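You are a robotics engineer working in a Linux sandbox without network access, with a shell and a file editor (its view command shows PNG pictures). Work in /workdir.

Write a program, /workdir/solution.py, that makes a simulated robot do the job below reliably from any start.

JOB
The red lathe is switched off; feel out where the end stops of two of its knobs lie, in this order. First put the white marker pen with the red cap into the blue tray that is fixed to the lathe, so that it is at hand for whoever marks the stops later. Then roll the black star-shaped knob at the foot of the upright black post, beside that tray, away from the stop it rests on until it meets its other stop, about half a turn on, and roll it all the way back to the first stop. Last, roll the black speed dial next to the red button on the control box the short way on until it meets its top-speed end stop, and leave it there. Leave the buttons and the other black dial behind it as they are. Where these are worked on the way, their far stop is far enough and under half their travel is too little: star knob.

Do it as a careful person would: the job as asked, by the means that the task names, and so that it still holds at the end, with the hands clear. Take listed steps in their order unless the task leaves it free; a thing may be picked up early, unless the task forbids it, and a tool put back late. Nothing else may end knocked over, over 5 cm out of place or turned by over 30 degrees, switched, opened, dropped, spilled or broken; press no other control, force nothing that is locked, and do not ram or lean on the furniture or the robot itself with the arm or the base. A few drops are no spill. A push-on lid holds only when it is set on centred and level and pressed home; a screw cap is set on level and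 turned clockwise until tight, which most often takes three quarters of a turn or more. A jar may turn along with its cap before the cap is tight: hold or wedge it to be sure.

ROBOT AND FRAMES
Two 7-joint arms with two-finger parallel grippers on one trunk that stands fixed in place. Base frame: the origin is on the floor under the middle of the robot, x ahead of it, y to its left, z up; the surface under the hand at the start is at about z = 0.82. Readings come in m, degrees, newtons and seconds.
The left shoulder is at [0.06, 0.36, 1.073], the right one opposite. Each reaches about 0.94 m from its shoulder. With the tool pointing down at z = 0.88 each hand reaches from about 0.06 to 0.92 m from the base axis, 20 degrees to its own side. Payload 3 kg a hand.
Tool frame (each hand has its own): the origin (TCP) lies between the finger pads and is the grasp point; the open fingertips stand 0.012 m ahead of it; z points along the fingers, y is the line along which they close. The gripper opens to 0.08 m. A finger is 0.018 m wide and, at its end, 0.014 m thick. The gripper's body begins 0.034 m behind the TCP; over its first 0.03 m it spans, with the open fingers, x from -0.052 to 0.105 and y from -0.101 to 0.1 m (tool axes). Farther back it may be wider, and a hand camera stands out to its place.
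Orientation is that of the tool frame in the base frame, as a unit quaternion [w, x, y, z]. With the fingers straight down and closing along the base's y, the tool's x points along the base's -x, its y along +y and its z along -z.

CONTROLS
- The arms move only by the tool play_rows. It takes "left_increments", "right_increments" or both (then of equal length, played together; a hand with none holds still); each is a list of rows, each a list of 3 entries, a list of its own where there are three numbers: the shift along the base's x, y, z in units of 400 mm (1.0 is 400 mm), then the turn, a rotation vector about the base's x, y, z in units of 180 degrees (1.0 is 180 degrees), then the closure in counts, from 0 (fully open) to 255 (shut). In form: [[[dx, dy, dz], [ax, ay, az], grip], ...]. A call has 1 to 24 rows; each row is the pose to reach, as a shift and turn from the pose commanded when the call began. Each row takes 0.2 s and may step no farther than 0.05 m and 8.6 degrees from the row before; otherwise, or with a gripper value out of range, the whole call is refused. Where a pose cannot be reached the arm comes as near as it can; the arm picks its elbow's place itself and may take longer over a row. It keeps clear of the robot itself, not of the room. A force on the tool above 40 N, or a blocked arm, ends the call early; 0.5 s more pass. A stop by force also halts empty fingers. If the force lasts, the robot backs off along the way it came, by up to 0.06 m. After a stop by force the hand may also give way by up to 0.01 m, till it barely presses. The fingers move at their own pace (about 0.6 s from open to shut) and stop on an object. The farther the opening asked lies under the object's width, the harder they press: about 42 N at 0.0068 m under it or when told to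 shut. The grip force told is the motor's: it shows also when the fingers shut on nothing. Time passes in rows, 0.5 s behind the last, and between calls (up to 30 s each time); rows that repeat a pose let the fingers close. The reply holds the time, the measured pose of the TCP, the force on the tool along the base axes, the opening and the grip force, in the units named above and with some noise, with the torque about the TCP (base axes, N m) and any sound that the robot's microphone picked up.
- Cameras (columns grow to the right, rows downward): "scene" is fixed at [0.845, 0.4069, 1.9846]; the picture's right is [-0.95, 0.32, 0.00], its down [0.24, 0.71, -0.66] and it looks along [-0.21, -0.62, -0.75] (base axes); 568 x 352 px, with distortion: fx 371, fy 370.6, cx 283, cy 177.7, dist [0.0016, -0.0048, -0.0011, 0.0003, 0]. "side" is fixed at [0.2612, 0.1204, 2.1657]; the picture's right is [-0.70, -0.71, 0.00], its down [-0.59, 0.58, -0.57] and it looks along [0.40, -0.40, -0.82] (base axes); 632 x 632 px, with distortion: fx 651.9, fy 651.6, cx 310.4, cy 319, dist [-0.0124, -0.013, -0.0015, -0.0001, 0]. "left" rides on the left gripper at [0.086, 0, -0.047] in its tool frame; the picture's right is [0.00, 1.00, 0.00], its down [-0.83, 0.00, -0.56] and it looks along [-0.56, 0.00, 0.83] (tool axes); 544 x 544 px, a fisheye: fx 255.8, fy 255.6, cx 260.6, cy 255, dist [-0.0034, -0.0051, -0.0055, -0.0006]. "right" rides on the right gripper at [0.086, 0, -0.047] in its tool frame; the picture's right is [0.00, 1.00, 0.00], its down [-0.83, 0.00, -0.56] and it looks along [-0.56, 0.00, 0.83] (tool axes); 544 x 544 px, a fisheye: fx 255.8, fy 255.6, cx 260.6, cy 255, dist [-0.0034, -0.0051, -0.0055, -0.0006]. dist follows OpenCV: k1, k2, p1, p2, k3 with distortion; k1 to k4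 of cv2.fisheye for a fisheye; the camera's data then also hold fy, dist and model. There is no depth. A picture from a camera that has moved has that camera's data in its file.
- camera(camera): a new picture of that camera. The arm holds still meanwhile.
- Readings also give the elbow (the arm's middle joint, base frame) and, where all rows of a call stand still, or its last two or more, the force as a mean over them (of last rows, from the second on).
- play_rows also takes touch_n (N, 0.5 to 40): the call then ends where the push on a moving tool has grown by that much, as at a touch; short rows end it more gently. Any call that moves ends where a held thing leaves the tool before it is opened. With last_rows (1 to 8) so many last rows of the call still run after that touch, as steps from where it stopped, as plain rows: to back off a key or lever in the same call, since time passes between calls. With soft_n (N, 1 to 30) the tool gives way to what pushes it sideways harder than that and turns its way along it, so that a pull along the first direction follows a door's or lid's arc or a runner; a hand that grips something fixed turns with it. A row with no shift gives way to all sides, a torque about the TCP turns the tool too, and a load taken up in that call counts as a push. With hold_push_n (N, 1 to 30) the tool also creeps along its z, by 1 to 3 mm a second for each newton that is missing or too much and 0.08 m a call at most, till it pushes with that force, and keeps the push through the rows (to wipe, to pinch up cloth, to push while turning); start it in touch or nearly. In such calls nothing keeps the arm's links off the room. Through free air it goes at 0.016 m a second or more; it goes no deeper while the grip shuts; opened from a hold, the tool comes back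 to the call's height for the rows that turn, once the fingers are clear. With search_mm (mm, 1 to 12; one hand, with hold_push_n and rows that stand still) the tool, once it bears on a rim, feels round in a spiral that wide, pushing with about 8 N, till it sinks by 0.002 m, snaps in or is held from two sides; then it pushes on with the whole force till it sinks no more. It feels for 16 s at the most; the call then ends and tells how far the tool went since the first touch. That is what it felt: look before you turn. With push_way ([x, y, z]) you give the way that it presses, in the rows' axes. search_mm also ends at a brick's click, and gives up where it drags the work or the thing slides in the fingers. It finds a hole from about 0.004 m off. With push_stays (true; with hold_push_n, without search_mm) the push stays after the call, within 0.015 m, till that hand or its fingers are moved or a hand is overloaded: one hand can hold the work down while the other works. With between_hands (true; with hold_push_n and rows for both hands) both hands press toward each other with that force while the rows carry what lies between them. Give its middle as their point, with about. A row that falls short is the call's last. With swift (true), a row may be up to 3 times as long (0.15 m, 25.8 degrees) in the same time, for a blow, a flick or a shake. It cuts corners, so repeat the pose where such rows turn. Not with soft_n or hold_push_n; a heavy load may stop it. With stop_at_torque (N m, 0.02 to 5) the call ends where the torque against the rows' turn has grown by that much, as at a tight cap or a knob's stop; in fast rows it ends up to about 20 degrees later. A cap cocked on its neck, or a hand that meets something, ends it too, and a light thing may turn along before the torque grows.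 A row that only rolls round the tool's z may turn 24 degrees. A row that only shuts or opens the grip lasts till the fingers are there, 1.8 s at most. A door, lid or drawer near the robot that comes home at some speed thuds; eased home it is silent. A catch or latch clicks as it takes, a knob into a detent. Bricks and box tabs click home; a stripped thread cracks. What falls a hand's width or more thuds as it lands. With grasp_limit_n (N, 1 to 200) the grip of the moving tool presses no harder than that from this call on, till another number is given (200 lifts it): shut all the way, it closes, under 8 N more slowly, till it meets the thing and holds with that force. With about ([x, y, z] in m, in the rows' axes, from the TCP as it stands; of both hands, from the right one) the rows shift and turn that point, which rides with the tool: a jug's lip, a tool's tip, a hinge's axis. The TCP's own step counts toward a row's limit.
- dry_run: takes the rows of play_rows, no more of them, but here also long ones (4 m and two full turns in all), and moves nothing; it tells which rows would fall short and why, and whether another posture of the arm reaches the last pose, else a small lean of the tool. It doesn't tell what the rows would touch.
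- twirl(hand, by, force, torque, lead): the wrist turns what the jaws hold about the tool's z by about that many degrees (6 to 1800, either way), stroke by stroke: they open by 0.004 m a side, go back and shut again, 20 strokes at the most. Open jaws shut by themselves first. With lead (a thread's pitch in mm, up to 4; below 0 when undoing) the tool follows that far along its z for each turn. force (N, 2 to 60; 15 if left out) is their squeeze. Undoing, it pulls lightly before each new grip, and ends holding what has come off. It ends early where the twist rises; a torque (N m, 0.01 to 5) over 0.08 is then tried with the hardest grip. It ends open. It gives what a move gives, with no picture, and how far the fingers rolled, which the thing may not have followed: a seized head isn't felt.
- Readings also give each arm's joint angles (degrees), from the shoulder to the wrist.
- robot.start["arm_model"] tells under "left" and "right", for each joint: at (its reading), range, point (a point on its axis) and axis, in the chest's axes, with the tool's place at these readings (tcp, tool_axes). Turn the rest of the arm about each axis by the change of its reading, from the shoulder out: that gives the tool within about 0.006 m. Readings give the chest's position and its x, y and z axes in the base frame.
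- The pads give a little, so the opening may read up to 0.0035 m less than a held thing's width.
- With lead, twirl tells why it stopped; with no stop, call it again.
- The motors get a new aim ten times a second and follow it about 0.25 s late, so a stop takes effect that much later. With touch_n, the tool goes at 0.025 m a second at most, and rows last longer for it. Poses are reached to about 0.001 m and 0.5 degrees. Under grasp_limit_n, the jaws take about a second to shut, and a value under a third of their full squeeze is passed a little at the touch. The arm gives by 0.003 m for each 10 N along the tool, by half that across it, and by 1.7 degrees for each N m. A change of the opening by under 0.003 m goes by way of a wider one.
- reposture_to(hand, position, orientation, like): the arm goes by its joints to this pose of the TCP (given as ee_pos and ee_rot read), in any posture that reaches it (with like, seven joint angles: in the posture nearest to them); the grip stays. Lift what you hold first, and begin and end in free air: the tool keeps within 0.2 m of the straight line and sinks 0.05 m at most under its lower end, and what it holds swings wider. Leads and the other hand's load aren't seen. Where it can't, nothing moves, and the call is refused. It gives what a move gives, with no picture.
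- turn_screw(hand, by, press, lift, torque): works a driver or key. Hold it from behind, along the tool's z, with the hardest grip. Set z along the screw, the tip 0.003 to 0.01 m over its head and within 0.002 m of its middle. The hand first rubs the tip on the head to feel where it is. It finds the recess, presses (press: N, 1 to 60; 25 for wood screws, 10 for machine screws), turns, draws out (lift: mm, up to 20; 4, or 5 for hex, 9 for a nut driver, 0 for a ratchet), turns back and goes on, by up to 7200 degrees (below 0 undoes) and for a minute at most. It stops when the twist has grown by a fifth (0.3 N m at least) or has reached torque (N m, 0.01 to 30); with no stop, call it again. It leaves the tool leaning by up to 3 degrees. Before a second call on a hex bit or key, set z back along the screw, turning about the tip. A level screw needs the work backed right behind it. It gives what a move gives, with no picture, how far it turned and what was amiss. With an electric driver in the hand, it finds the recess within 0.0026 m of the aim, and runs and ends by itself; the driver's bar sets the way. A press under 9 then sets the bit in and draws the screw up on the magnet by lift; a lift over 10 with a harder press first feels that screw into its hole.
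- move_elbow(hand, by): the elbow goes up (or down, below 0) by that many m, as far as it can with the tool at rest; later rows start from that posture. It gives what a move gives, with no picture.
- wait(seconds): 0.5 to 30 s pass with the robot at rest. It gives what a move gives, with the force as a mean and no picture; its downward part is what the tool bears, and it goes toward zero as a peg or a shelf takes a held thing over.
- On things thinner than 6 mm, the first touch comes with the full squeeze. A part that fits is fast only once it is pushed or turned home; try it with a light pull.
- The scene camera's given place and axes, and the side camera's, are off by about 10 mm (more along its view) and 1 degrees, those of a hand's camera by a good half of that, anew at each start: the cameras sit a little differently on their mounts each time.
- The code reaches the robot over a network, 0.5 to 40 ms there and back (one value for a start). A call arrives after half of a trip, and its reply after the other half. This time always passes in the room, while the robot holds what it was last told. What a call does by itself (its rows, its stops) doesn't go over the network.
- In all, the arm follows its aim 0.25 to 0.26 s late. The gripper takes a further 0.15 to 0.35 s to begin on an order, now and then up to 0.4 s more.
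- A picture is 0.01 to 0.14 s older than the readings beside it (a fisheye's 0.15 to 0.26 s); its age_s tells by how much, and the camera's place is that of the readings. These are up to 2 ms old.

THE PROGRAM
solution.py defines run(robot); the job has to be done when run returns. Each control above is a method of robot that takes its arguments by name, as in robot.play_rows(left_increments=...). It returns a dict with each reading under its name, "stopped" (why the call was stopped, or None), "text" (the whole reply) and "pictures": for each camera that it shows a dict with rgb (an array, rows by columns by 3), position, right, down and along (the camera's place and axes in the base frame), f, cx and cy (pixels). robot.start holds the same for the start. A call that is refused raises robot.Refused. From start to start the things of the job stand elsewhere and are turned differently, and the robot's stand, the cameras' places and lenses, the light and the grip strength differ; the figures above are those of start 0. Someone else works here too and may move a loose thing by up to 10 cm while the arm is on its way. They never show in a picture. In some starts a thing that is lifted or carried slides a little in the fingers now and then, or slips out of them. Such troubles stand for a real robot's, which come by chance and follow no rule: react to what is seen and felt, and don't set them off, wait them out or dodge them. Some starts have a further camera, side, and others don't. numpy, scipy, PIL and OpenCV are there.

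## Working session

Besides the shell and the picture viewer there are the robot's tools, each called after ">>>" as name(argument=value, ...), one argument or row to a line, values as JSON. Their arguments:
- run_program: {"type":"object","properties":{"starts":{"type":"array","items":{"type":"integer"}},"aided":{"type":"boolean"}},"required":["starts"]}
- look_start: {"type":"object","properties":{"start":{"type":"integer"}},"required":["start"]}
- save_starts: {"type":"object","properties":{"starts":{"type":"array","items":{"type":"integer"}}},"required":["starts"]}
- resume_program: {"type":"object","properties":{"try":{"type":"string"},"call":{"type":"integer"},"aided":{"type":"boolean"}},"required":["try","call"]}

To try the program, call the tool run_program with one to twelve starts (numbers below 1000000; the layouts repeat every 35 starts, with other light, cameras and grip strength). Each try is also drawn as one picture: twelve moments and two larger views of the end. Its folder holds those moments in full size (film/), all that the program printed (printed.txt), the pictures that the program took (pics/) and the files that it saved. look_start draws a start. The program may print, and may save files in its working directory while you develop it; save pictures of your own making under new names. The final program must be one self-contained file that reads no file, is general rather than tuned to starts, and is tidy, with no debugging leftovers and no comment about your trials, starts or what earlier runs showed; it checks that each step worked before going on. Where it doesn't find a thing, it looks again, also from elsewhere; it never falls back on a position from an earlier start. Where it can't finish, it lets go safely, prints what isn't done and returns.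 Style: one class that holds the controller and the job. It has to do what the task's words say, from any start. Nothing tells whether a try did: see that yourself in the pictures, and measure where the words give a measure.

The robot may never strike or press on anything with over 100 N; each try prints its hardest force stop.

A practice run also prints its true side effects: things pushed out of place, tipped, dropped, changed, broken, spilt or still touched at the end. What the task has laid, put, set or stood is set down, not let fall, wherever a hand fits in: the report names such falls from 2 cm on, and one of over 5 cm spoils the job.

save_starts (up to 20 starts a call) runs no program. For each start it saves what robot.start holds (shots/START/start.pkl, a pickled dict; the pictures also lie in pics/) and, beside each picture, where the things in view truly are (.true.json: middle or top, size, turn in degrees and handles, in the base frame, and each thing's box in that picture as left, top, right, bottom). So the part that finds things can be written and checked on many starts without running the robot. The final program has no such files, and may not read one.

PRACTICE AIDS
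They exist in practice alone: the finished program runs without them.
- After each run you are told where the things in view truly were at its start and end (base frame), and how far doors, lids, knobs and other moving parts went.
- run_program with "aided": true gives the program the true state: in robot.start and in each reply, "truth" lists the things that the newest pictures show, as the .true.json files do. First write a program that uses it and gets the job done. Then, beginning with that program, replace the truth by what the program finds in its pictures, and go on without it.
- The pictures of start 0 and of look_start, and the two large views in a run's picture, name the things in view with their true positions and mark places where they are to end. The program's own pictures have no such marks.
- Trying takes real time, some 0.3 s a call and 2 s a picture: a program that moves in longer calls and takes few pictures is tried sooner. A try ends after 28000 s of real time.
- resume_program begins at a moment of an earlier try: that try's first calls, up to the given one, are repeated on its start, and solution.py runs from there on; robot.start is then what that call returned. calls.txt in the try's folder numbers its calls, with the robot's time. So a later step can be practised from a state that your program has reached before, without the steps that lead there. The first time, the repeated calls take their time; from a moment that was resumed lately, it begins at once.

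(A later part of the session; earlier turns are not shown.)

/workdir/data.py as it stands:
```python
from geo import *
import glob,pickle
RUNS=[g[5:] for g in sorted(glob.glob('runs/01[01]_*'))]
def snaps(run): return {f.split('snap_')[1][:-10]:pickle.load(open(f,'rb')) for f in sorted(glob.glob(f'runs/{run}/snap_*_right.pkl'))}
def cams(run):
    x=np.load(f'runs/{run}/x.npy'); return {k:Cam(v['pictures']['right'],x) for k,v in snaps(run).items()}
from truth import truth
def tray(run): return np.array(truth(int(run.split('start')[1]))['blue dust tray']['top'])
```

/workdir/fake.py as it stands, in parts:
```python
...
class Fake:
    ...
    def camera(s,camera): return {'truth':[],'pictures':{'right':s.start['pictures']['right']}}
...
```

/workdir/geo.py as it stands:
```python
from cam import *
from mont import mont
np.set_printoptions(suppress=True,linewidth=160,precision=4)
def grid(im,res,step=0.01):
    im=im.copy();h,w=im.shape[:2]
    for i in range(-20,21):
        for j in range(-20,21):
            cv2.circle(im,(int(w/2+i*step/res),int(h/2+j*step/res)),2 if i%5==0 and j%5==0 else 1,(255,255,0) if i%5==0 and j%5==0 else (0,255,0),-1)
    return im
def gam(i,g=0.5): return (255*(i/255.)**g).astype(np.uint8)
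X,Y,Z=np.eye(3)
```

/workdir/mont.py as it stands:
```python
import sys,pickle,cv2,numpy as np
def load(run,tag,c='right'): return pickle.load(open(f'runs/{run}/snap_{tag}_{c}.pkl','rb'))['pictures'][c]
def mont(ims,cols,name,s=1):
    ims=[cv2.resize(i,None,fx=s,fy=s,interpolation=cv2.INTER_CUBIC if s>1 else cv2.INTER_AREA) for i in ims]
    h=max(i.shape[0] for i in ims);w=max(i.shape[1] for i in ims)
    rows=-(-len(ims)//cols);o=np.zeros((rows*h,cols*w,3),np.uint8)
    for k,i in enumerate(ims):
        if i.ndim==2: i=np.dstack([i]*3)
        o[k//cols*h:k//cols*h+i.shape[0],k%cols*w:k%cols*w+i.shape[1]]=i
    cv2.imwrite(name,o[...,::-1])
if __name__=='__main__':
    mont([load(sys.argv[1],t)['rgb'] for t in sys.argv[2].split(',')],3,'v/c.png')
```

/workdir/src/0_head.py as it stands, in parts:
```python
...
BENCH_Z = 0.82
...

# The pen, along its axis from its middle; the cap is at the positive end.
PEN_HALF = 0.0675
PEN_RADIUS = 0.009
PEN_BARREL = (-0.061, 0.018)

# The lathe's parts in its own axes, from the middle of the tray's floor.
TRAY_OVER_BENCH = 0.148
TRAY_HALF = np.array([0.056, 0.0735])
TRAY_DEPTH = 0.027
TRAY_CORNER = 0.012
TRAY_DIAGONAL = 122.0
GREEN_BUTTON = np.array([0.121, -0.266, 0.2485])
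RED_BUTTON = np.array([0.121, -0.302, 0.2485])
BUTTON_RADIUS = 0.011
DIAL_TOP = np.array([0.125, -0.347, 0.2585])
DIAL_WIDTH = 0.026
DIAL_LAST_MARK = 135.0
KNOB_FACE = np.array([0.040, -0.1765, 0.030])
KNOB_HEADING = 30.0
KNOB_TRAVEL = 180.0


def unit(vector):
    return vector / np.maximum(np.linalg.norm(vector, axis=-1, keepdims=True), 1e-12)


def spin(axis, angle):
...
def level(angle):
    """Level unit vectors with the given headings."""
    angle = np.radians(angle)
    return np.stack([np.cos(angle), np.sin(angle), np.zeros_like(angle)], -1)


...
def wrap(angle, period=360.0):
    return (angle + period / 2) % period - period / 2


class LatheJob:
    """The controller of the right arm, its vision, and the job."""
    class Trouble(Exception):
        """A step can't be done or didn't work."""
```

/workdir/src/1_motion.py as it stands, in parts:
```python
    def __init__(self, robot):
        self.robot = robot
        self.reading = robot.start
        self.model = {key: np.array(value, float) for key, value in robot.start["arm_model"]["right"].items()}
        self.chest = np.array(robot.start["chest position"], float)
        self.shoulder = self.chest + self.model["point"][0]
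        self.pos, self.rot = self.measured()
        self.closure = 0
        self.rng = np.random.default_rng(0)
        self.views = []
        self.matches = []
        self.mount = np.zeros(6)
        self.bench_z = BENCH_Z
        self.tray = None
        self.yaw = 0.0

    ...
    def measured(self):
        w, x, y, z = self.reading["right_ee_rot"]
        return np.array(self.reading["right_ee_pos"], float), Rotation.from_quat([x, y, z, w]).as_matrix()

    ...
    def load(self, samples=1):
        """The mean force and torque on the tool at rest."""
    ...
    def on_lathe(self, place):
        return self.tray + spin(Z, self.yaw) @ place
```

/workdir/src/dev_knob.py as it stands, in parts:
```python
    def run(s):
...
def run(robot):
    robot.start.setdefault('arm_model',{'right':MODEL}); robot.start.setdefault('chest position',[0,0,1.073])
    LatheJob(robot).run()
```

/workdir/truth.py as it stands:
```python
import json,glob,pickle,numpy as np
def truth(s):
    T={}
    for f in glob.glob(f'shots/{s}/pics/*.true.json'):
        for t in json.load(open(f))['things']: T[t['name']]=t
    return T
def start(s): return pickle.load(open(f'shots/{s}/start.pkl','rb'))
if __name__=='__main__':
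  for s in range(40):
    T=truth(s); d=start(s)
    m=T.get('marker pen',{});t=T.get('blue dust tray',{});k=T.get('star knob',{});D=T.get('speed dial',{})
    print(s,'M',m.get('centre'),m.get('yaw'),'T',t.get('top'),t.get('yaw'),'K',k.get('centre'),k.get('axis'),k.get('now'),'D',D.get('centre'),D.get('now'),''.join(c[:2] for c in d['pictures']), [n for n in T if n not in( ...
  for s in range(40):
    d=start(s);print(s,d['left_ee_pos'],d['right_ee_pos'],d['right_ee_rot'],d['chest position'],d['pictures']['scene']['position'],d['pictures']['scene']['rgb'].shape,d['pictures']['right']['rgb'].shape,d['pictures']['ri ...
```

View /workdir/v/c.png

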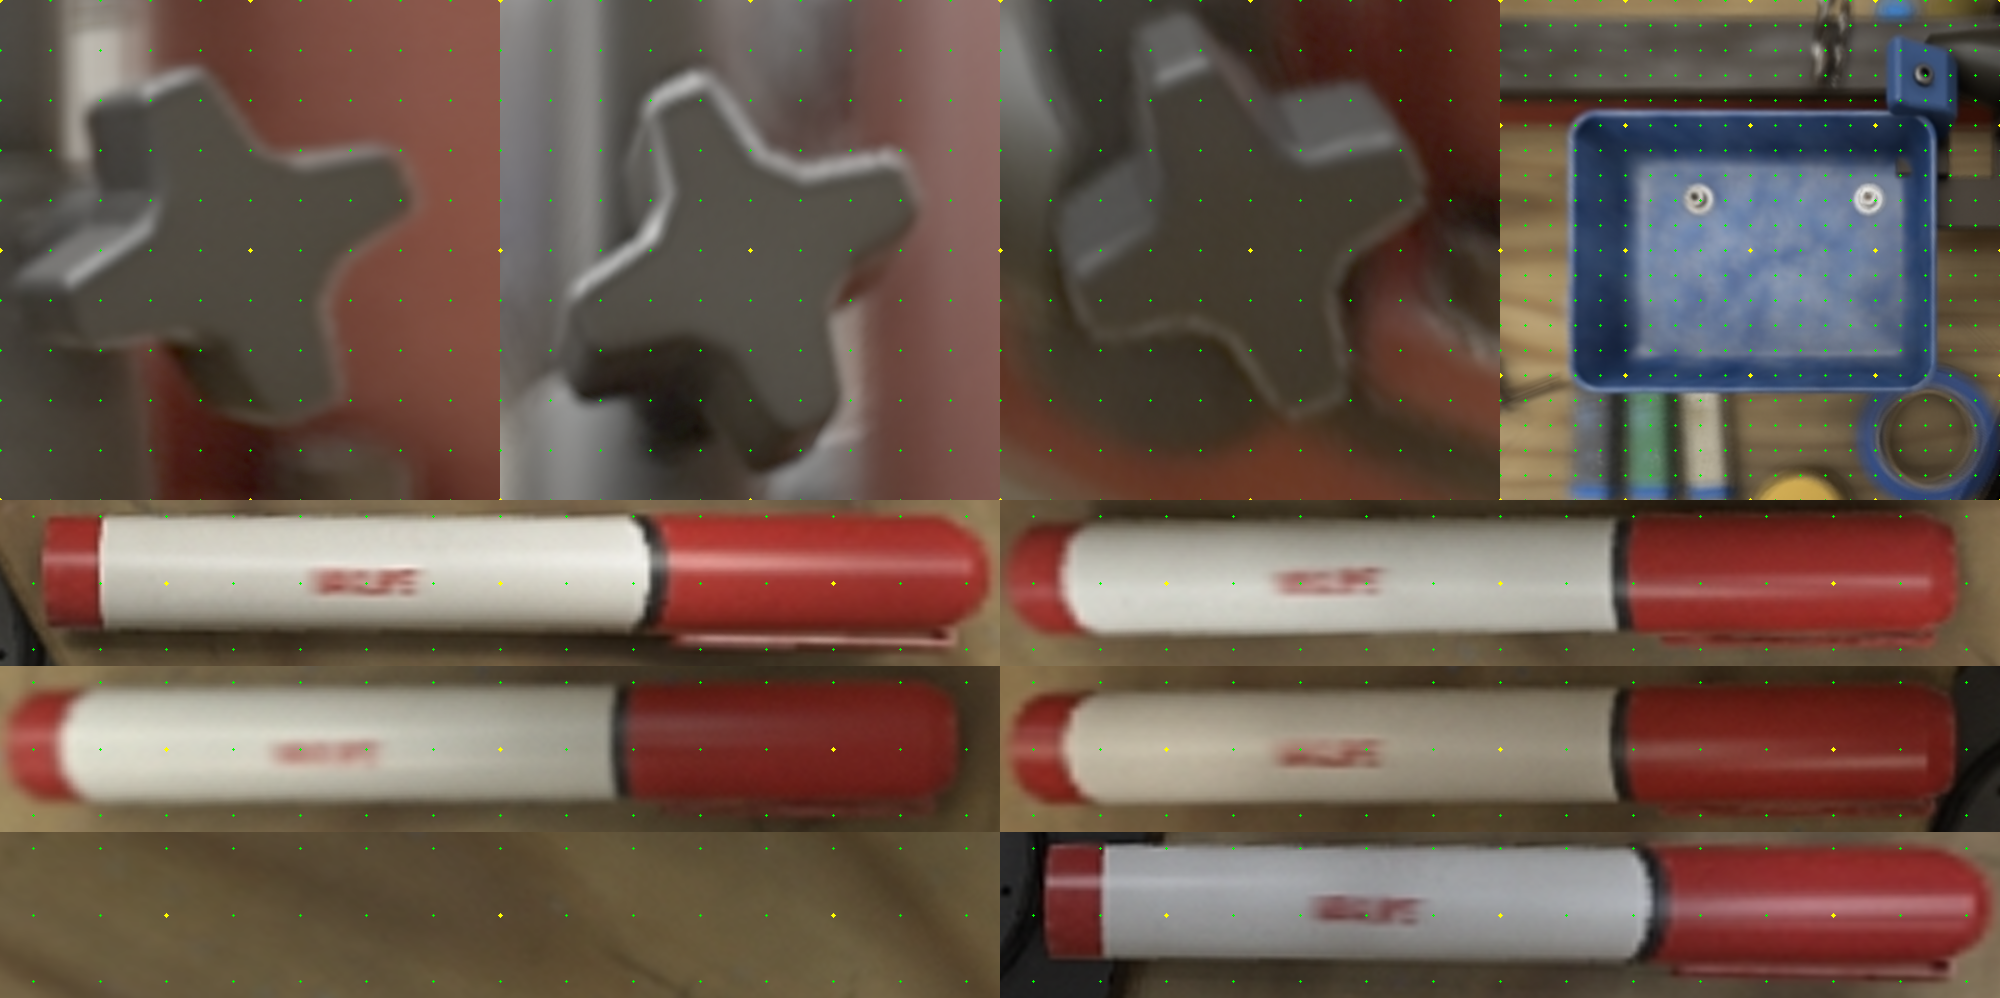

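```bash
cd /workdir && python3 - <<'E'
s=open('src/0_head.py').read()
a=s.index('# The pen, along'); b=s.index('def unit')
s=s[:a]+'''# The pen, along its axis from its middle; the cap is at the positive end.
PEN_HALF = 0.0675
PEN_RADIUS = 0.0085
PEN_BARREL = (-0.0595, 0.0183)

# The lathe's parts in its own axes, from the middle of the tray's floor.
TRAY_OVER_BENCH = 0.148
TRAY_HALF = np.array([0.056, 0.0735])
TRAY_DEPTH = 0.027
TRAY_TAPER = 0.008
TRAY_CORNER = 0.012
TRAY_DIAGONAL = 122.0
RED_BUTTON = np.array([0.121, -0.302, 0.2485])
DIAL_TOP = np.array([0.125, -0.347, 0.2585])
DIAL_CAP_RADIUS = 0.0095
DIAL_WIDTH = 0.0256
DIAL_LAST_MARK = 135.0
KNOB_FACE = np.array([0.0396, -0.1758, 0.030])
KNOB_HEADING = 30.0
KNOB_WIDTH = 0.0317
KNOB_TRAVEL = 180.0
# The corners of one of the star's four lobes, as angle and radius.
KNOB_LOBE = ((-33.0, 0.0096), (-9.0, 0.0183), (9.0, 0.0183), (33.0, 0.0096))


'''+s[b:]
open('src/0_head.py','w').write(s)
E
cat > src/2_vision.py <<'E'

    # ------------------------------------------------------------------ camera

    def look(self):
        """A view from the hand camera, once the arm has settled."""
        self.load()
        return self.view_of(self.robot.camera(camera="right")["pictures"]["right"])

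    @staticmethod
    def view_of(picture):
        """A picture with its colour maps; they are NaN outside the lens and on the hand's body."""
        rows, columns = np.indices(picture["rgb"].shape[:2])
        across, down = (columns - picture["cx"]) / picture["f"], (rows - picture["cy"]) / picture["f"]
        clear = (np.hypot(across, down) < 1.05) & (down < 0.66 - 0.2 * across ** 2)
        rgb = cv2.GaussianBlur(picture["rgb"].astype(np.float32), (0, 0), 0.6)
        rgb[~clear] = np.nan
        red, green, blue = cv2.split(rgb)
        bright = rgb.max(2) + 20
        axes = Rotation.from_matrix(np.transpose([picture["right"], picture["down"], picture["along"]]))
        return dict(picture, axes=axes.as_matrix(), past_fingers=clear & (down < 0.26),
                    red=np.clip(np.minimum(red - green, red - 2 * green + blue) / bright / 0.45, 0, 1),
                    blue=np.clip((blue - red) / bright / 0.35, -0.5, 1),
                    pale=np.log(rgb.min(2) + 25), shade=np.log(rgb + 10))

    def camera_pose(self, view):
        """The camera's true place and axes."""
        return (view["position"] + view["axes"] @ self.mount[3:],
                view["axes"] @ cv2.Rodrigues(self.mount[:3])[0])

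    @staticmethod
    def stretch(view, angle):
        """The fisheye's ratio of picture radius to the angle off its axis."""
        return np.polyval([*view["dist"][::-1], 1], angle ** 2)

    def bearings(self, view, pixels):
        """Unit vectors toward pixels, in the camera's axes."""
        flat = (pixels - [view["cx"], view["cy"]]) / [view["f"], view["fy"]]
        angle = radius = np.linalg.norm(flat, axis=-1, keepdims=True)
        for _ in range(4):
            angle = radius / self.stretch(view, angle)
        return np.concatenate([unit(flat) * np.sin(angle), np.cos(angle)], -1)

    def sample(self, view, colour, points):
        """A colour map's values where the points (one row for each guess) are seen."""
        place, axes = self.camera_pose(view)
        local = (points - place).reshape(len(points), -1, 3) @ axes
        radius = np.hypot(local[..., 0], local[..., 1]) + 1e-9
        angle = np.arctan2(radius, local[..., 2])
        scale = angle * self.stretch(view, angle) / radius
        columns = (local[..., 0] * scale * view["f"] + view["cx"]).astype(np.float32)
        rows = (local[..., 1] * scale * view["fy"] + view["cy"]).astype(np.float32)
        values = cv2.remap(view[colour], columns, rows, cv2.INTER_LINEAR, borderValue=(np.nan,) * 3)
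        return values.reshape(points.shape[:-1] + values.shape[2:])

    def contrast(self, view, colour, inside, outside):
        return np.nan_to_num(self.sample(view, colour, inside) - self.sample(view, colour, outside))

    def spots(self, view, colour, least, height, cell):
        """The cells of a level plane in which this colour is seen."""
        place, axes = self.camera_pose(view)
        rays = self.bearings(view, np.argwhere(view[colour] > least)[:, ::-1]) @ axes.T
        rays = rays[rays[:, 2] < -0.3]
        points = place + rays * (height - place[2]) / rays[:, 2:]
        cells = np.unique(np.round(points[:, :2] / cell), axis=0) * cell
        return np.column_stack([cells, np.full(len(cells), height)])

    def calibrate(self, views):
        """Finds how the camera sits on its mount: rays to a feature from two views must meet."""
        sift = cv2.SIFT_create(contrastThreshold=0.015, enable_precise_upscale=True)
        for view in views:
            keys, marks = sift.detectAndCompute(cv2.cvtColor(view["rgb"], cv2.COLOR_RGB2GRAY),
                                                view["past_fingers"].astype(np.uint8))
            if len(keys) < 20:
                continue
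            view["marks"], view["rays"] = marks, self.bearings(view, np.array([key.pt for key in keys]))
            for other in self.views:
                pairs = [(best.queryIdx, best.trainIdx)
                         for best, second in cv2.BFMatcher().knnMatch(marks, other["marks"], k=2)
                         if best.distance < 0.7 * second.distance]
                if len(pairs) >= 8 and np.linalg.norm(np.subtract(view["position"], other["position"])) > 0.02:
                    self.matches.append((view, other, *np.transpose(pairs)))
            self.views.append(view)

        def misses(mount):
            self.mount, result = mount, [np.zeros(0)]
            for view, other, own, theirs in self.matches:
                (place, axes), (other_place, other_axes) = self.camera_pose(view), self.camera_pose(other)
                ray, other_ray = view["rays"][own] @ axes.T, other["rays"][theirs] @ other_axes.T
                normal, other_normal = np.cross(other_place - place, [ray, other_ray])
                result.append(view["f"] * (normal * other_ray).sum(1)
                              / np.sqrt((normal ** 2 + other_normal ** 2).sum(1)))
            return np.concatenate(result)

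        mount = self.mount
        for gate in (15.0, 3.0, 1.5):
            kept = np.abs(misses(mount)) < gate
            if kept.sum() < 100:
                raise self.Trouble("the pictures have too little in common to calibrate the camera")
            mount = least_squares(lambda trial: misses(trial)[kept], mount, loss="cauchy", f_scale=gate / 6,
                                  x_scale=0.01).x
        self.mount = mount

    # ------------------------------------------------------------------ finding things

    def fit(self, score, guesses, spread):
        """The best parameters and their score, by drawing ever closer samples round the best guess.

        score(parameters, gap) rates each row by contrasts over this gap to each side of an outline.
        """
        if len(guesses) == 0:
            return None, -np.inf
        gaps = np.geomspace(spread[0], 0.0012, 10)
        scores = np.concatenate([score(guesses[first:first + 2000], gaps[0])
                                 for first in range(0, len(guesses), 2000)])
        best, scatter = guesses[np.argmax(scores)], np.diag(np.square(spread))
        for gap in np.concatenate([gaps, gaps[-1:].repeat(6)]):
            trials = self.rng.multivariate_normal(best, scatter, 400)
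            elite = trials[np.argsort(score(trials, gap))[-40:]]
            best, scatter = elite.mean(0), 0.4 * scatter + 0.6 * (elite - best).T @ (elite - best) / len(elite)
        return best, score(best[None], 0.0025)[0]

    @staticmethod
    def with_headings(places, headings):
        return np.column_stack([np.repeat(places, len(headings), 0), np.tile(headings, len(places))])

    def tray_score(self, views, poses, gap):
        """How well a tray's outline (x, y, z of the floor, yaw) parts blue from the rest."""
        quarter = np.array([0, 0, 0, 0, 30, 60, 90, 90, 90, 90])
        shares = np.array([[1, .2], [1, .5], [1, .75], *[[1, 1]] * 4, [.75, 1], [.5, 1], [.2, 1]])
        corner = np.column_stack([shares * (TRAY_HALF - TRAY_CORNER), np.full(10, TRAY_DEPTH)])
        mirrors = np.array([[1, 1, 1], [1, -1, 1], [-1, 1, 1], [-1, -1, 1]])[:, None]
        frames = Rotation.from_euler("z", poses[:, 3:], degrees=True).as_matrix().transpose(0, 2, 1)
        outward = (level(quarter) * mirrors).reshape(-1, 3) @ frames
        rim = poses[:, None, :3] + (corner * mirrors).reshape(-1, 3) @ frames + outward * TRAY_CORNER
        foot = rim - outward * TRAY_TAPER - Z * TRAY_DEPTH
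        total = 0.0
        for view in views:
            place = self.camera_pose(view)[0]
            foot_seen = place + (foot - place) * (rim - place)[..., 2:] / (foot - place)[..., 2:]
            edge = rim + outward * np.maximum(0, ((foot_seen - rim) * outward).sum(-1, keepdims=True))
            total += self.contrast(view, "blue", edge - outward * gap, edge + outward * gap).mean(1)
        return total / len(views)

    def pen_score(self, view, middles, ways, gap):
        """How well pens with these middles and directions show a red cap on a white barrel."""
        toward = self.camera_pose(view)[0] - middles
        sides = unit(np.cross(ways, toward))
        frames = np.stack([ways, sides, np.cross(sides, ways)], 1)

        def points(alongs, acrosses):
            along, across = np.meshgrid(alongs, acrosses)
            local = np.stack([along, across, np.sqrt(np.maximum(0, PEN_RADIUS ** 2 - across ** 2))], -1)
            return (middles[:, None] + local.reshape(-1, 3) @ frames).reshape(-1, *local.shape)

        def flanks(colour, alongs):
            signs = np.array([-1, 1])
            inside, outside = points(alongs, signs * (PEN_RADIUS - gap)), points(alongs, signs * (PEN_RADIUS + gap))
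            return np.clip(self.contrast(view, colour, inside, outside), -0.8, 0.8).mean(2)

        def seam(colour, inside, outside):
            acrosses = np.array([-0.6, -0.2, 0.2, 0.6]) * PEN_RADIUS
            return self.contrast(view, colour, points([inside], acrosses), points([outside], acrosses)).mean((1, 2))

        plug, collar = PEN_BARREL
        barrel = flanks("pale", np.linspace(plug + 0.004, collar - 0.004, 9))
        cap = flanks("red", np.linspace(collar + 0.005, PEN_HALF - 0.006, 5))
        parts = np.stack([barrel.min(1), barrel.mean(1), cap.mean(1),
                          seam("red", collar + gap + 0.001, collar - gap - 0.001)])
        return (parts.mean(0) + parts.min(0) + 0.25 * seam("red", plug - gap, plug + gap)) / 2

    def fit_pen(self, view, guesses, spread):
        """The pen's middle, the direction to its cap and the score; guesses are x, y, z, heading."""
        def ways(poses):
            slope = np.radians(poses[:, 4:])
            return level(poses[:, 3]) * np.cos(slope) + Z * np.sin(slope)

        pose, score = self.fit(lambda poses, gap: self.pen_score(view, poses[:, :3], ways(poses), gap),
                               np.column_stack([guesses, np.zeros(len(guesses))]), spread)
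        return (None, None, score) if pose is None else (pose[:3], ways(pose[None])[0], score)

    def search_pen(self, view, floor_z, centre, reach):
        """The best pen that lies on a level floor within reach of a centre."""
        caps = self.spots(view, "red", 0.5, floor_z + PEN_RADIUS, 0.007)
        guesses = self.with_headings(caps, np.arange(0, 360, 8))
        guesses[:, :3] -= level(guesses[:, 3]) * (PEN_BARREL[1] + PEN_HALF) / 2
        guesses = guesses[np.linalg.norm((guesses[:, :3] - centre)[:, :2], axis=1) < reach]
        return self.fit_pen(view, guesses, [0.004, 0.004, 0.002, 3, 1])

    def pen_in_hand(self, view):
        """The held pen's middle and direction in tool axes, and the score."""
        pos, rot = self.measured()

        def in_tool(poses):
            angle = np.radians(poses[:, 2:])
            ways = X * np.cos(angle) + Z * np.sin(angle)
            return -ways * poses[:, :1] + np.cross(ways, Y) * poses[:, 1:2], ways

        def score(poses, gap):
            middles, ways = in_tool(poses)
            return self.pen_score(view, pos + middles @ rot.T, ways @ rot.T, gap)

        grid = np.meshgrid(np.arange(-0.06, 0.061, 0.004), [-0.008, -0.004, 0, 0.004, 0.008], np.arange(0, 360, 6))
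        pose, score = self.fit(score, np.reshape(grid, (3, -1)).T, [0.003, 0.003, 4])
        middles, ways = in_tool(pose[None])
        return middles[0], ways[0], score

    def dial_score(self, views, centres, gap):
        """How well a level disc parts the dial's silver cap from its black rim."""
        outward, gap = level(np.arange(0, 360, 15)), min(gap, 0.003)
        inside = centres[:, None] + outward * (DIAL_CAP_RADIUS - gap)
        outside = centres[:, None] + outward * (DIAL_CAP_RADIUS + gap)
        return np.mean([self.contrast(view, "pale", inside, outside).mean(1) for view in views], 0)

    def pointer_angle(self, view, dial):
        """Where the dial's white line points, clockwise from the lathe's x."""
        angles = np.arange(0, 360, 1.0)
        radii = np.linspace(0.005, 0.0125, 12)[:, None]

        def spokes(offset):
            return dial + level(self.yaw - angles)[:, None] * radii + level(self.yaw - angles + 90)[:, None] * offset

        ridge = np.minimum(self.contrast(view, "pale", spokes(0), spokes(0.0022)),
                           self.contrast(view, "pale", spokes(0), spokes(-0.0022))).mean(1)
        return angles[np.argmax(ridge)], ridge.max()

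    def knob_score(self, views, poses, gap):
        """How well the edges of a star (x, y, z of its face, lobe angle) lie on edges in the views."""
        axis = level(self.yaw + KNOB_HEADING)
        face = np.array([np.cross(axis, Z), Z, np.zeros(3)])
        corners = np.array([level(angle + lobe) * radius for lobe in (0, 90, 180, 270) for angle, radius in KNOB_LOBE])
        edges = np.roll(corners, -1, 0) - corners
        outline = np.concatenate([corners + edges * share for share in (0.2, 0.5, 0.8)])
        outward = np.tile(unit(np.cross(edges, Z)), (3, 1))
        frames = Rotation.from_euler("z", poses[:, 3:], degrees=True).as_matrix().transpose(0, 2, 1) @ face
        inside = poses[:, None, :3] + (outline - outward * gap * 0.6) @ frames
        outside = poses[:, None, :3] + (outline + outward * gap * 0.6) @ frames
        total = 0.0
        for view in views:
            inner, outer = self.sample(view, "shade", inside), self.sample(view, "shade", outside)
            own = np.median(inner, 1, keepdims=True)
            inner_step, outer_step = (np.tanh(3 * np.linalg.norm(shade - own, axis=-1)) for shade in (inner, outer))
            total += np.nan_to_num(outer_step - inner_step).mean(1)
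        return total / len(views)
E
cat > vt.py <<'E'
import numpy as np,time,sys,pickle,glob,os
np.set_printoptions(suppress=True,linewidth=170,precision=2)
src=open('src/0_head.py').read()+open('src/1_motion.py').read()+open('src/2_vision.py').read()
exec(src)
from truth import truth,start
from data import RUNS,snaps,tray
class R:
    def __init__(s,n): s.start=start(n)
def job(run,cal=True):
    j=LatheJob(R(int(run.split('start')[1]))); S=snaps(run)
    V={k:j.view_of(v['pictures']['right']) for k,v in S.items()}
    if cal: j.mount=np.load(f'runs/{run}/x.npy')[:6]
    return j,V,S
E
cat > t.py <<'E'
from vt import *
for n in range(0,40):
    j=LatheJob(R(n)); v=j.view_of(j.robot.start['pictures']['right']); t=time.time()
    g=j.with_headings(j.spots(v,'blue',0.3,BENCH_Z+TRAY_OVER_BENCH+TRAY_DEPTH,0.012)-Z*TRAY_DEPTH,np.arange(-30,31,15))
    p,sc=j.fit(lambda P,gap:j.tray_score([v],P,gap),g,[0.008,0.008,0.003,5])
    print(n,len(g),(p[:3]-truth(n)['blue dust tray']['top'])*1e3,p[3].round(1),sc.round(2),round(time.time()-t,1))
E
python3 t.py
```

```text
0 1650 [12.5782  1.3722 -8.064 ] -2.1 0.43 0.2
1 2145 [-5.5612 -2.8862  0.4277] -2.3 0.45 0.2
2 1935 [-2.4186 -7.4057 -2.8516] -1.4 0.5 0.2
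3 2005 [-25.6297  -2.9539  13.3545] -3.4 0.44 0.2
4 2280 [ 1.0122 -5.333  10.1963] -1.8 0.53 0.2
5 1510 [ 5.2728 -1.7519 -9.815 ] -0.9 0.48 0.2
6 1765 [ 7.2609  2.1597 -2.9545] -2.0 0.43 0.1
7 2035 [-2.4215 -6.2963  5.1051] -1.5 0.52 0.2
8 2490 [ 1.9939 -2.2403 -1.2981] -2.0 0.49 0.2
9 2305 [-16.8338 -10.6681  10.2142] -2.4 0.46 0.2
10 1965 [-19.9698  -6.2936   8.4038] -2.2 0.47 0.2
11 2360 [-20.3144 -10.9481  18.4328] -4.6 0.46 0.2
12 2510 [-12.837  -18.1458  16.5676] -4.6 0.49 0.2
13 2475 [-16.7028  -6.4423  22.386 ] -4.7 0.44 0.2
14 1885 [-14.5978  -9.2887  -2.204 ] -2.2 0.45 0.2
15 2390 [ -4.1946 -15.0169  17.4336] -5.4 0.42 0.2
16 2715 [-0.7988 -4.4449  1.599 ] -1.5 0.53 0.2
17 2870 [ -8.0045 -12.8637  14.7575] -3.9 0.47 0.2
18 3135 [-35.9741 -16.5117  27.1667] -4.7 0.48 0.2
19 2465 [-0.4317  2.9682 16.2527] -2.2 0.48 0.2
20 3050 [-5.8554  1.7061 -0.4962] -0.7 0.49 0.2
21 2170 [-13.9421 -11.3644   7.2198] -1.9 0.46 0.2
22 2370 [-6.0724  2.5583  7.9686] -3.7 0.45 0.2
23 2215 [-6.1464 -1.5478  1.5496] -1.7 0.48 0.2
24 2165 [-14.8184 -14.2136  19.8176] -3.4 0.46 0.2
25 1575 [  8.8815   1.3286 -12.6346] -1.7 0.45 0.2
26 13135 [-13.4456 -10.6944  21.2558] -4.1 0.44 0.5
27 2570 [ 3.0731 -7.6813  8.4047] -1.7 0.48 0.2
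28 1360 [ 18.8103   2.7302 -10.3487] -1.5 0.41 0.2
29 1935 [-1.3433 -5.1818  6.3533] -2.0 0.43 0.2
30 2055 [-6.0082 -8.5668  7.6154] -2.5 0.46 0.2
31 1850 [ 4.6947 -9.118  -8.2285] -1.7 0.46 0.2
32 1980 [-1.0817 -0.851   0.0409] -0.1 0.49 0.2
33 2215 [12.3093 -1.0084 -2.7878] -3.4 0.48 0.2
34 1875 [ 1.6171 -0.3039 -6.2809] -2.0 0.51 0.1
35 1600 [ -0.9645   8.6062 -13.0796] -1.9 0.49 0.1
36 2205 [-14.7957  -8.5909   6.8882] -1.1 0.46 0.1
37 2390 [ -1.9324 -14.6534   6.675 ] -2.9 0.44 0.2
38 2895 [-14.6942 -11.2747  14.8757] -2.5 0.48 0.2
39 2090 [-2.3392 -4.1592 -1.2444] -2.2 0.44 0.2
```

```bash
cd /workdir && cat > t.py <<'E'
from vt import *
def pen(S,k): 
    p=[t for t in S[k]['truth'] if t['name']=='marker pen']; return (np.array(p[0]['centre']),p[0]['yaw']) if p else (np.zeros(3),0)
def hd(w): return np.degrees(np.arctan2(w[1],w[0]))
f=lambda x:' '.join(f'{v:5.1f}' for v in np.ravel(x))
for run in RUNS:
    j,V,S=job(run,False); T=tray(run); t=time.time()
    j.calibrate([V[k] for k in 's0 s1 s2 s5 s6 s7'.split()]); print(run,'cal',f((j.mount-np.load(f'runs/{run}/x.npy')[:6])*([57.3]*3+[1e3]*3)),round(time.time()-t,1))
    p,sc=j.fit(lambda P,gap:j.tray_score([V[k] for k in 's0 s1 s2 s5 s6'.split()],P,gap),np.array([[*(T+[.015,-.01,.01]),-3]]),[0.012,0.012,0.012,3])
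    print('  tray',f((p[:3]-T)*1e3),f(p[3]),sc.round(2),end=' | '); j.tray=p[:3]; j.yaw=p[3]
    d,sc=j.fit(lambda P,gap:j.dial_score([V['d0'],V['d1']],P,gap),j.on_lathe(DIAL_TOP)[None]+[.004,.004,0],[0.005]*3)
    print('dial',f((d-T-DIAL_TOP)*1e3),sc.round(2),[np.round(j.pointer_angle(V[k],d),2).tolist() for k in 's4 d0 d1 d2 d3'.split()])
    k,sc=j.fit(lambda P,gap:j.knob_score([V[k] for k in ('k0','k1','k2')],P,gap),j.with_headings(j.on_lathe(KNOB_FACE)[None],np.arange(0,90,5)),[0.002,0.002,0.002,5])
    print('  knob',f((k[:3]-T-KNOB_FACE)*1e3),f(k[3]),sc.round(2),end=' | ')
    k,sc=j.fit(lambda P,gap:j.knob_score([V['k3']],P,gap),j.with_headings(k[None,:3],np.arange(0,90,5)),[0.002,0.0002,0.0002,5]); print(f(k[3]),sc.round(2))
    print('  pen',end=' ')
    for k in ('s7','h00','n0','r','r2'):
        c,y=pen(S,k)
        m,w,sc=j.search_pen(V[k],0.82 if k[0]!='r' else T[2],np.array([0.4,-0.15,0]) if k[0]!='r' else T,0.5 if k[0]!='r' else 0.1)
        print(k,f((m-c)*1e3),f(wrap(hd(w)-y)),f(np.degrees(w[2])),sc.round(2),end=' | ')
    print('\n  none',[j.search_pen(V[k],0.82,np.array([0.4,-0.15,0]),0.6)[2].round(2) for k in 's0 s2 s5 s6 r2 d0'.split()],end=' ')
    for k in ('g0','c0'):
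        if k in V:
            pc=V[k]; rot=pc['axes']@np.array([[0,1,0],[-0.83,0,-0.56],[-0.56,0,0.83]]); rot=Rotation.from_matrix(rot).as_matrix(); pos=pc['position']-rot@[0.086,0,-0.047]
            j.measured=lambda:(pos,rot)
            m,w,sc=j.pen_in_hand(pc); print(k,f(m*1e3),f(np.degrees(np.arctan2(w[2],w[0]))),sc.round(2),end=' | ')
    print()
E
time python3 t.py
```

```text
010_start1 cal   0.0  -0.0   0.0  -0.0   0.5  -0.6 1.9
  tray  -1.0  -1.8   1.9  -0.5 0.89 | dial  -1.7  -0.5   0.6 1.17 [[97.0, 0.25], [95.0, 0.22], [97.0, 0.28], [134.0, 0.37], [133.0, 0.3]]
  knob   0.5  -0.7  -1.2  23.2 0.55 |  24.2 0.69
  pen s7   6.3  -1.6  16.4   0.0   3.2 0.9 | h00   1.1   0.9   2.8  -0.1  -0.6 0.88 | n0   0.1   1.6   2.9   0.2  -1.3 0.87 | r   1.6   0.5   1.9   0.0   3.5 0.77 | r2  -9.6 -26.1  17.8  -4.6   4.6 0.73 | 
  none [np.float32(0.25), np.float32(0.23), np.float32(0.3), np.float32(0.22), np.float32(0.22), np.float32(0.37)] g0  -4.3  -0.0   7.2 -174.2 0.7 | c0  -1.2  -0.0   4.7 -178.6 0.62 | 
010_start12 cal   0.1   0.0  -0.0  -0.0   1.0  -0.2 1.9
  tray  -1.0  -1.5   1.4  -0.2 0.94 | dial  -1.9  -0.5   0.2 1.13 [[98.0, 0.22], [95.0, 0.26], [96.0, 0.23], [136.0, 0.34], [133.0, 0.26]]
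  knob   0.8  -1.1  -0.8  23.8 0.56 |  23.5 0.61
  pen s7   1.3   7.7  15.3  -1.0   3.4 0.89 | h00  -1.0  -0.8   0.5   0.5  -0.6 0.84 | n0  -3.0   0.9   1.3   0.7  -0.5 0.83 | r  -0.1  -0.6   0.4  -0.3  -2.5 0.85 | r2 -11.0 -22.6  16.0  -5.6  -2.5 0.68 | 
  none [np.float32(0.24), np.float32(0.24), np.float32(0.27), np.float32(0.21), np.float32(0.63), np.float32(0.23)] g0  -0.9  -0.0   6.6  -1.6 0.62 | c0   3.5   0.0   3.5  -1.6 0.61 | 
010_start3 cal   0.1  -0.1   0.0   0.4   1.4  -0.9 1.4
  tray  -1.3  -1.5   2.3  -0.4 0.87 | dial  -2.5  -0.4   0.4 1.08 [[97.0, 0.14], [97.0, 0.13], [95.0, 0.23], [138.0, 0.3], [133.0, 0.28]]
  knob   0.6  -2.1  -0.5  22.5 0.51 |  23.9 0.69
  pen s7   2.8  -3.1  14.8   0.5   1.8 0.84 | h00  -0.0  -1.0   2.5   0.4  -1.9 0.88 | n0   1.3   0.5   0.1   0.5  -1.7 0.8 | r  -0.6   2.4   1.4   0.6  -1.3 0.8 | r2   3.6  12.1  -3.6  10.0   5.7 0.65 | 
  none [np.float32(0.2), np.float32(0.19), np.float32(0.25), np.float32(0.25), np.float32(0.54), np.float32(0.23)] g0  -5.3   0.0   6.9   3.1 0.68 | c0  -5.0   0.0  10.6   1.9 0.66 | 
010_start5 cal   0.1  -0.1   0.1   0.3   1.3  -0.9 1.8
  tray  -1.2  -0.8   0.8  -0.6 0.89 | dial  -2.2  -0.0  -0.1 1.14 [[96.0, 0.2], [96.0, 0.25], [97.0, 0.21], [135.0, 0.38], [133.0, 0.32]]
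  knob   0.3  -1.2  -0.8  23.6 0.56 |  23.1 0.62
  pen s7   3.5  -4.8  15.7  -1.9  -4.9 0.83 | h00   0.2  -0.3  -0.5   0.4  -1.5 0.86 | n0   1.6  -0.3  -1.7   0.6  -1.8 0.75 | r   0.1   0.8  -0.8   1.0  -1.5 0.78 | r2  11.4  31.8 -14.6  21.8  13.4 0.58 | 
  none [np.float32(0.24), np.float32(0.22), np.float32(0.25), np.float32(0.24), np.float32(0.41), np.float32(0.21)] g0  -3.8   0.0   7.9   0.2 0.65 | c0  -0.0  -0.0   8.4  -0.2 0.59 | 
011_start13 cal   0.0  -0.0   0.0   0.1   1.0  -1.1 2.4
  tray  -1.6  -2.5   2.5  -0.3 0.9 | dial  -2.5  -0.7   0.5 1.07 [[97.0, 0.19], [97.0, 0.21], [97.0, 0.19], [134.0, 0.34], [132.0, 0.24]]
  knob   1.2  -1.2  -0.8  23.2 0.46 |  23.9 0.69
  pen s7   0.6   1.9  12.1   0.8  -2.5 0.89 | h00  -1.5  -0.4   1.0   0.1  -1.5 0.86 | n0  -1.9   1.7   1.9   0.1  -0.9 0.65 | r  -1.5   0.3   2.1  -0.6  -2.8 0.86 | r2   3.5  15.9  -3.4  23.6  12.3 0.68 | 
  none [np.float32(0.23), np.float32(0.24), np.float32(0.26), np.float32(0.21), np.float32(0.48), np.float32(0.18)] g0 -68.7   0.0  55.9 -39.7 0.11 | 
011_start20 cal   0.1  -0.0   0.0   0.2   0.8   0.1 1.9
  tray  -0.8  -1.2   1.5  -0.1 0.89 | dial  -1.1   0.0  -0.1 1.16 [[98.0, 0.21], [98.0, 0.2], [97.0, 0.27], [135.0, 0.35], [132.0, 0.29]]
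  knob   0.8  -0.4  -0.3  24.4 0.61 |  22.8 0.72
  pen s7   5.3  -3.4  11.2  -3.4   5.3 0.66 | h00   0.3   1.9   3.3  -0.4  -1.9 0.88 | n0  -0.2   1.8   1.8  -0.2  -0.3 0.86 | r   1.6   0.7   3.2   0.2   0.2 0.85 | r2  -7.8 -25.2  16.1  -4.1   4.2 0.71 | 
  none [np.float32(0.24), np.float32(0.39), np.float32(0.26), np.float32(0.27), np.float32(0.19), np.float32(0.36)] g0  -4.1  -0.0   8.2 -176.0 0.58 | c0  -0.7  -0.0   7.7 -179.4 0.66 | 
011_start26 cal   0.1  -0.0   0.0   0.1   1.3  -0.5 1.8
  tray  -1.5  -1.2   3.0   0.1 0.85 | dial  -1.9   0.0   0.4 1.16 [[99.0, 0.25], [98.0, 0.16], [97.0, 0.25], [136.0, 0.3], [134.0, 0.25]]
  knob   0.7  -1.1  -1.1  23.2 0.56 |  24.1 0.74
  pen s7   5.0   8.0  16.2  -3.1  -5.1 0.86 | h00   1.4   0.6   4.3   0.0  -3.1 0.88 | n0   0.4   1.6   3.0   0.0  -1.5 0.84 | r   2.4  -1.3   0.5  -0.4   6.7 0.81 | r2  -4.1 -13.8  10.8  -0.4   0.3 0.66 | 
  none [np.float32(0.23), np.float32(0.18), np.float32(0.22), np.float32(0.2), np.float32(0.51), np.float32(0.26)] g0  -2.2  -0.0   5.5 -177.9 0.51 | c0   3.2  -0.0   2.3 178.1 0.63 | 
011_start28 cal   0.2   0.0  -0.0  -0.2   1.6   0.3 1.7
  tray  -0.7  -1.0   0.9  -0.4 0.84 | dial  -1.9   0.0  -0.2 1.02 [[95.0, 0.18], [96.0, 0.21], [94.0, 0.17], [133.0, 0.31], [133.0, 0.24]]
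  knob   0.5  -1.4  -1.0  22.8 0.55 |  23.6 0.69
  pen s7   3.1 -11.1  29.2   3.8 -12.0 0.83 | h00  -1.0   1.4   4.2  -0.5  -2.5 0.89 | n0  -1.8  -0.1   3.2  -0.6  -1.3 0.85 | r   1.6   0.3   1.3   0.6   3.5 0.63 | r2 -16.7 -44.0  26.7  -7.3   5.9 0.63 | 
  none [np.float32(0.24), np.float32(0.72), np.float32(0.22), np.float32(0.25), np.float32(0.29), np.float32(0.25)] g0 -33.3   0.0  12.6 170.1 0.5 | c0 -37.1   0.0  13.6 169.8 0.53 | 
011_start33 cal   0.1   0.0  -0.0   0.1   1.0   0.2 2.1
  tray  -0.6  -1.4   1.3  -0.4 0.92 | dial  -1.1  -0.3  -0.4 1.18 [[96.0, 0.22], [96.0, 0.22], [96.0, 0.27], [132.0, 0.35], [134.0, 0.29]]
  knob   0.9  -1.5  -0.5  22.8 0.53 |  24.1 0.69
  pen s7   0.9   0.6   9.5  -0.4  -0.3 0.88 | h00   0.3  -1.3   0.8  -0.0  -1.9 0.84 | n0   2.1   0.4  -1.6  -0.0  -1.8 0.76 | r  -2.5   2.3   3.1  -0.4  -1.0 0.84 | r2 -16.8 -38.6  23.3  -9.3  -6.7 0.69 | 
  none [np.float32(0.24), np.float32(0.23), np.float32(0.29), np.float32(0.24), np.float32(0.42), np.float32(0.23)] g0  -1.8  -0.0   6.4  -0.2 0.73 | c0  -0.4  -0.0   6.1  -1.3 0.6 | 
011_start9 cal   0.1   0.0  -0.0  -0.2   0.9  -0.4 1.9
  tray  -0.9  -1.5   1.4  -0.2 0.9 | dial  -1.2   0.0  -0.5 1.11 [[94.0, 0.24], [96.0, 0.22], [97.0, 0.26], [134.0, 0.37], [133.0, 0.3]]
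  knob   1.1  -1.2  -0.8  22.5 0.54 |  23.9 0.68
  pen s7   4.7   6.9  16.7   0.8  -3.8 0.92 | h00   1.0  -1.1  -1.6   0.3  -2.9 0.84 | n0   2.4   0.7  -2.2   0.4  -1.9 0.75 | r  -0.6  -1.3  -0.4   0.0  -2.8 0.78 | r2 -12.5 -30.2  19.3  -6.4  -4.9 0.76 | 
  none [np.float32(0.21), np.float32(0.21), np.float32(0.27), np.float32(0.25), np.float32(0.34), np.float32(0.18)] g0   0.2   0.0   6.1  -0.9 0.61 | c0   2.5   0.0   4.3  -3.2 0.69 | 
real	1m45.855s
user	1m51.801s
sys	0m1.805s
```

```bash
cd /workdir && python3 -c "
from mont import *
mont([load(r,t)['rgb'] for r in ('011_start28','011_start26','011_start20','010_start3') for t in ('g0','c0')],4,'v/c.png',0.8)"
```

```text
(no output)
```

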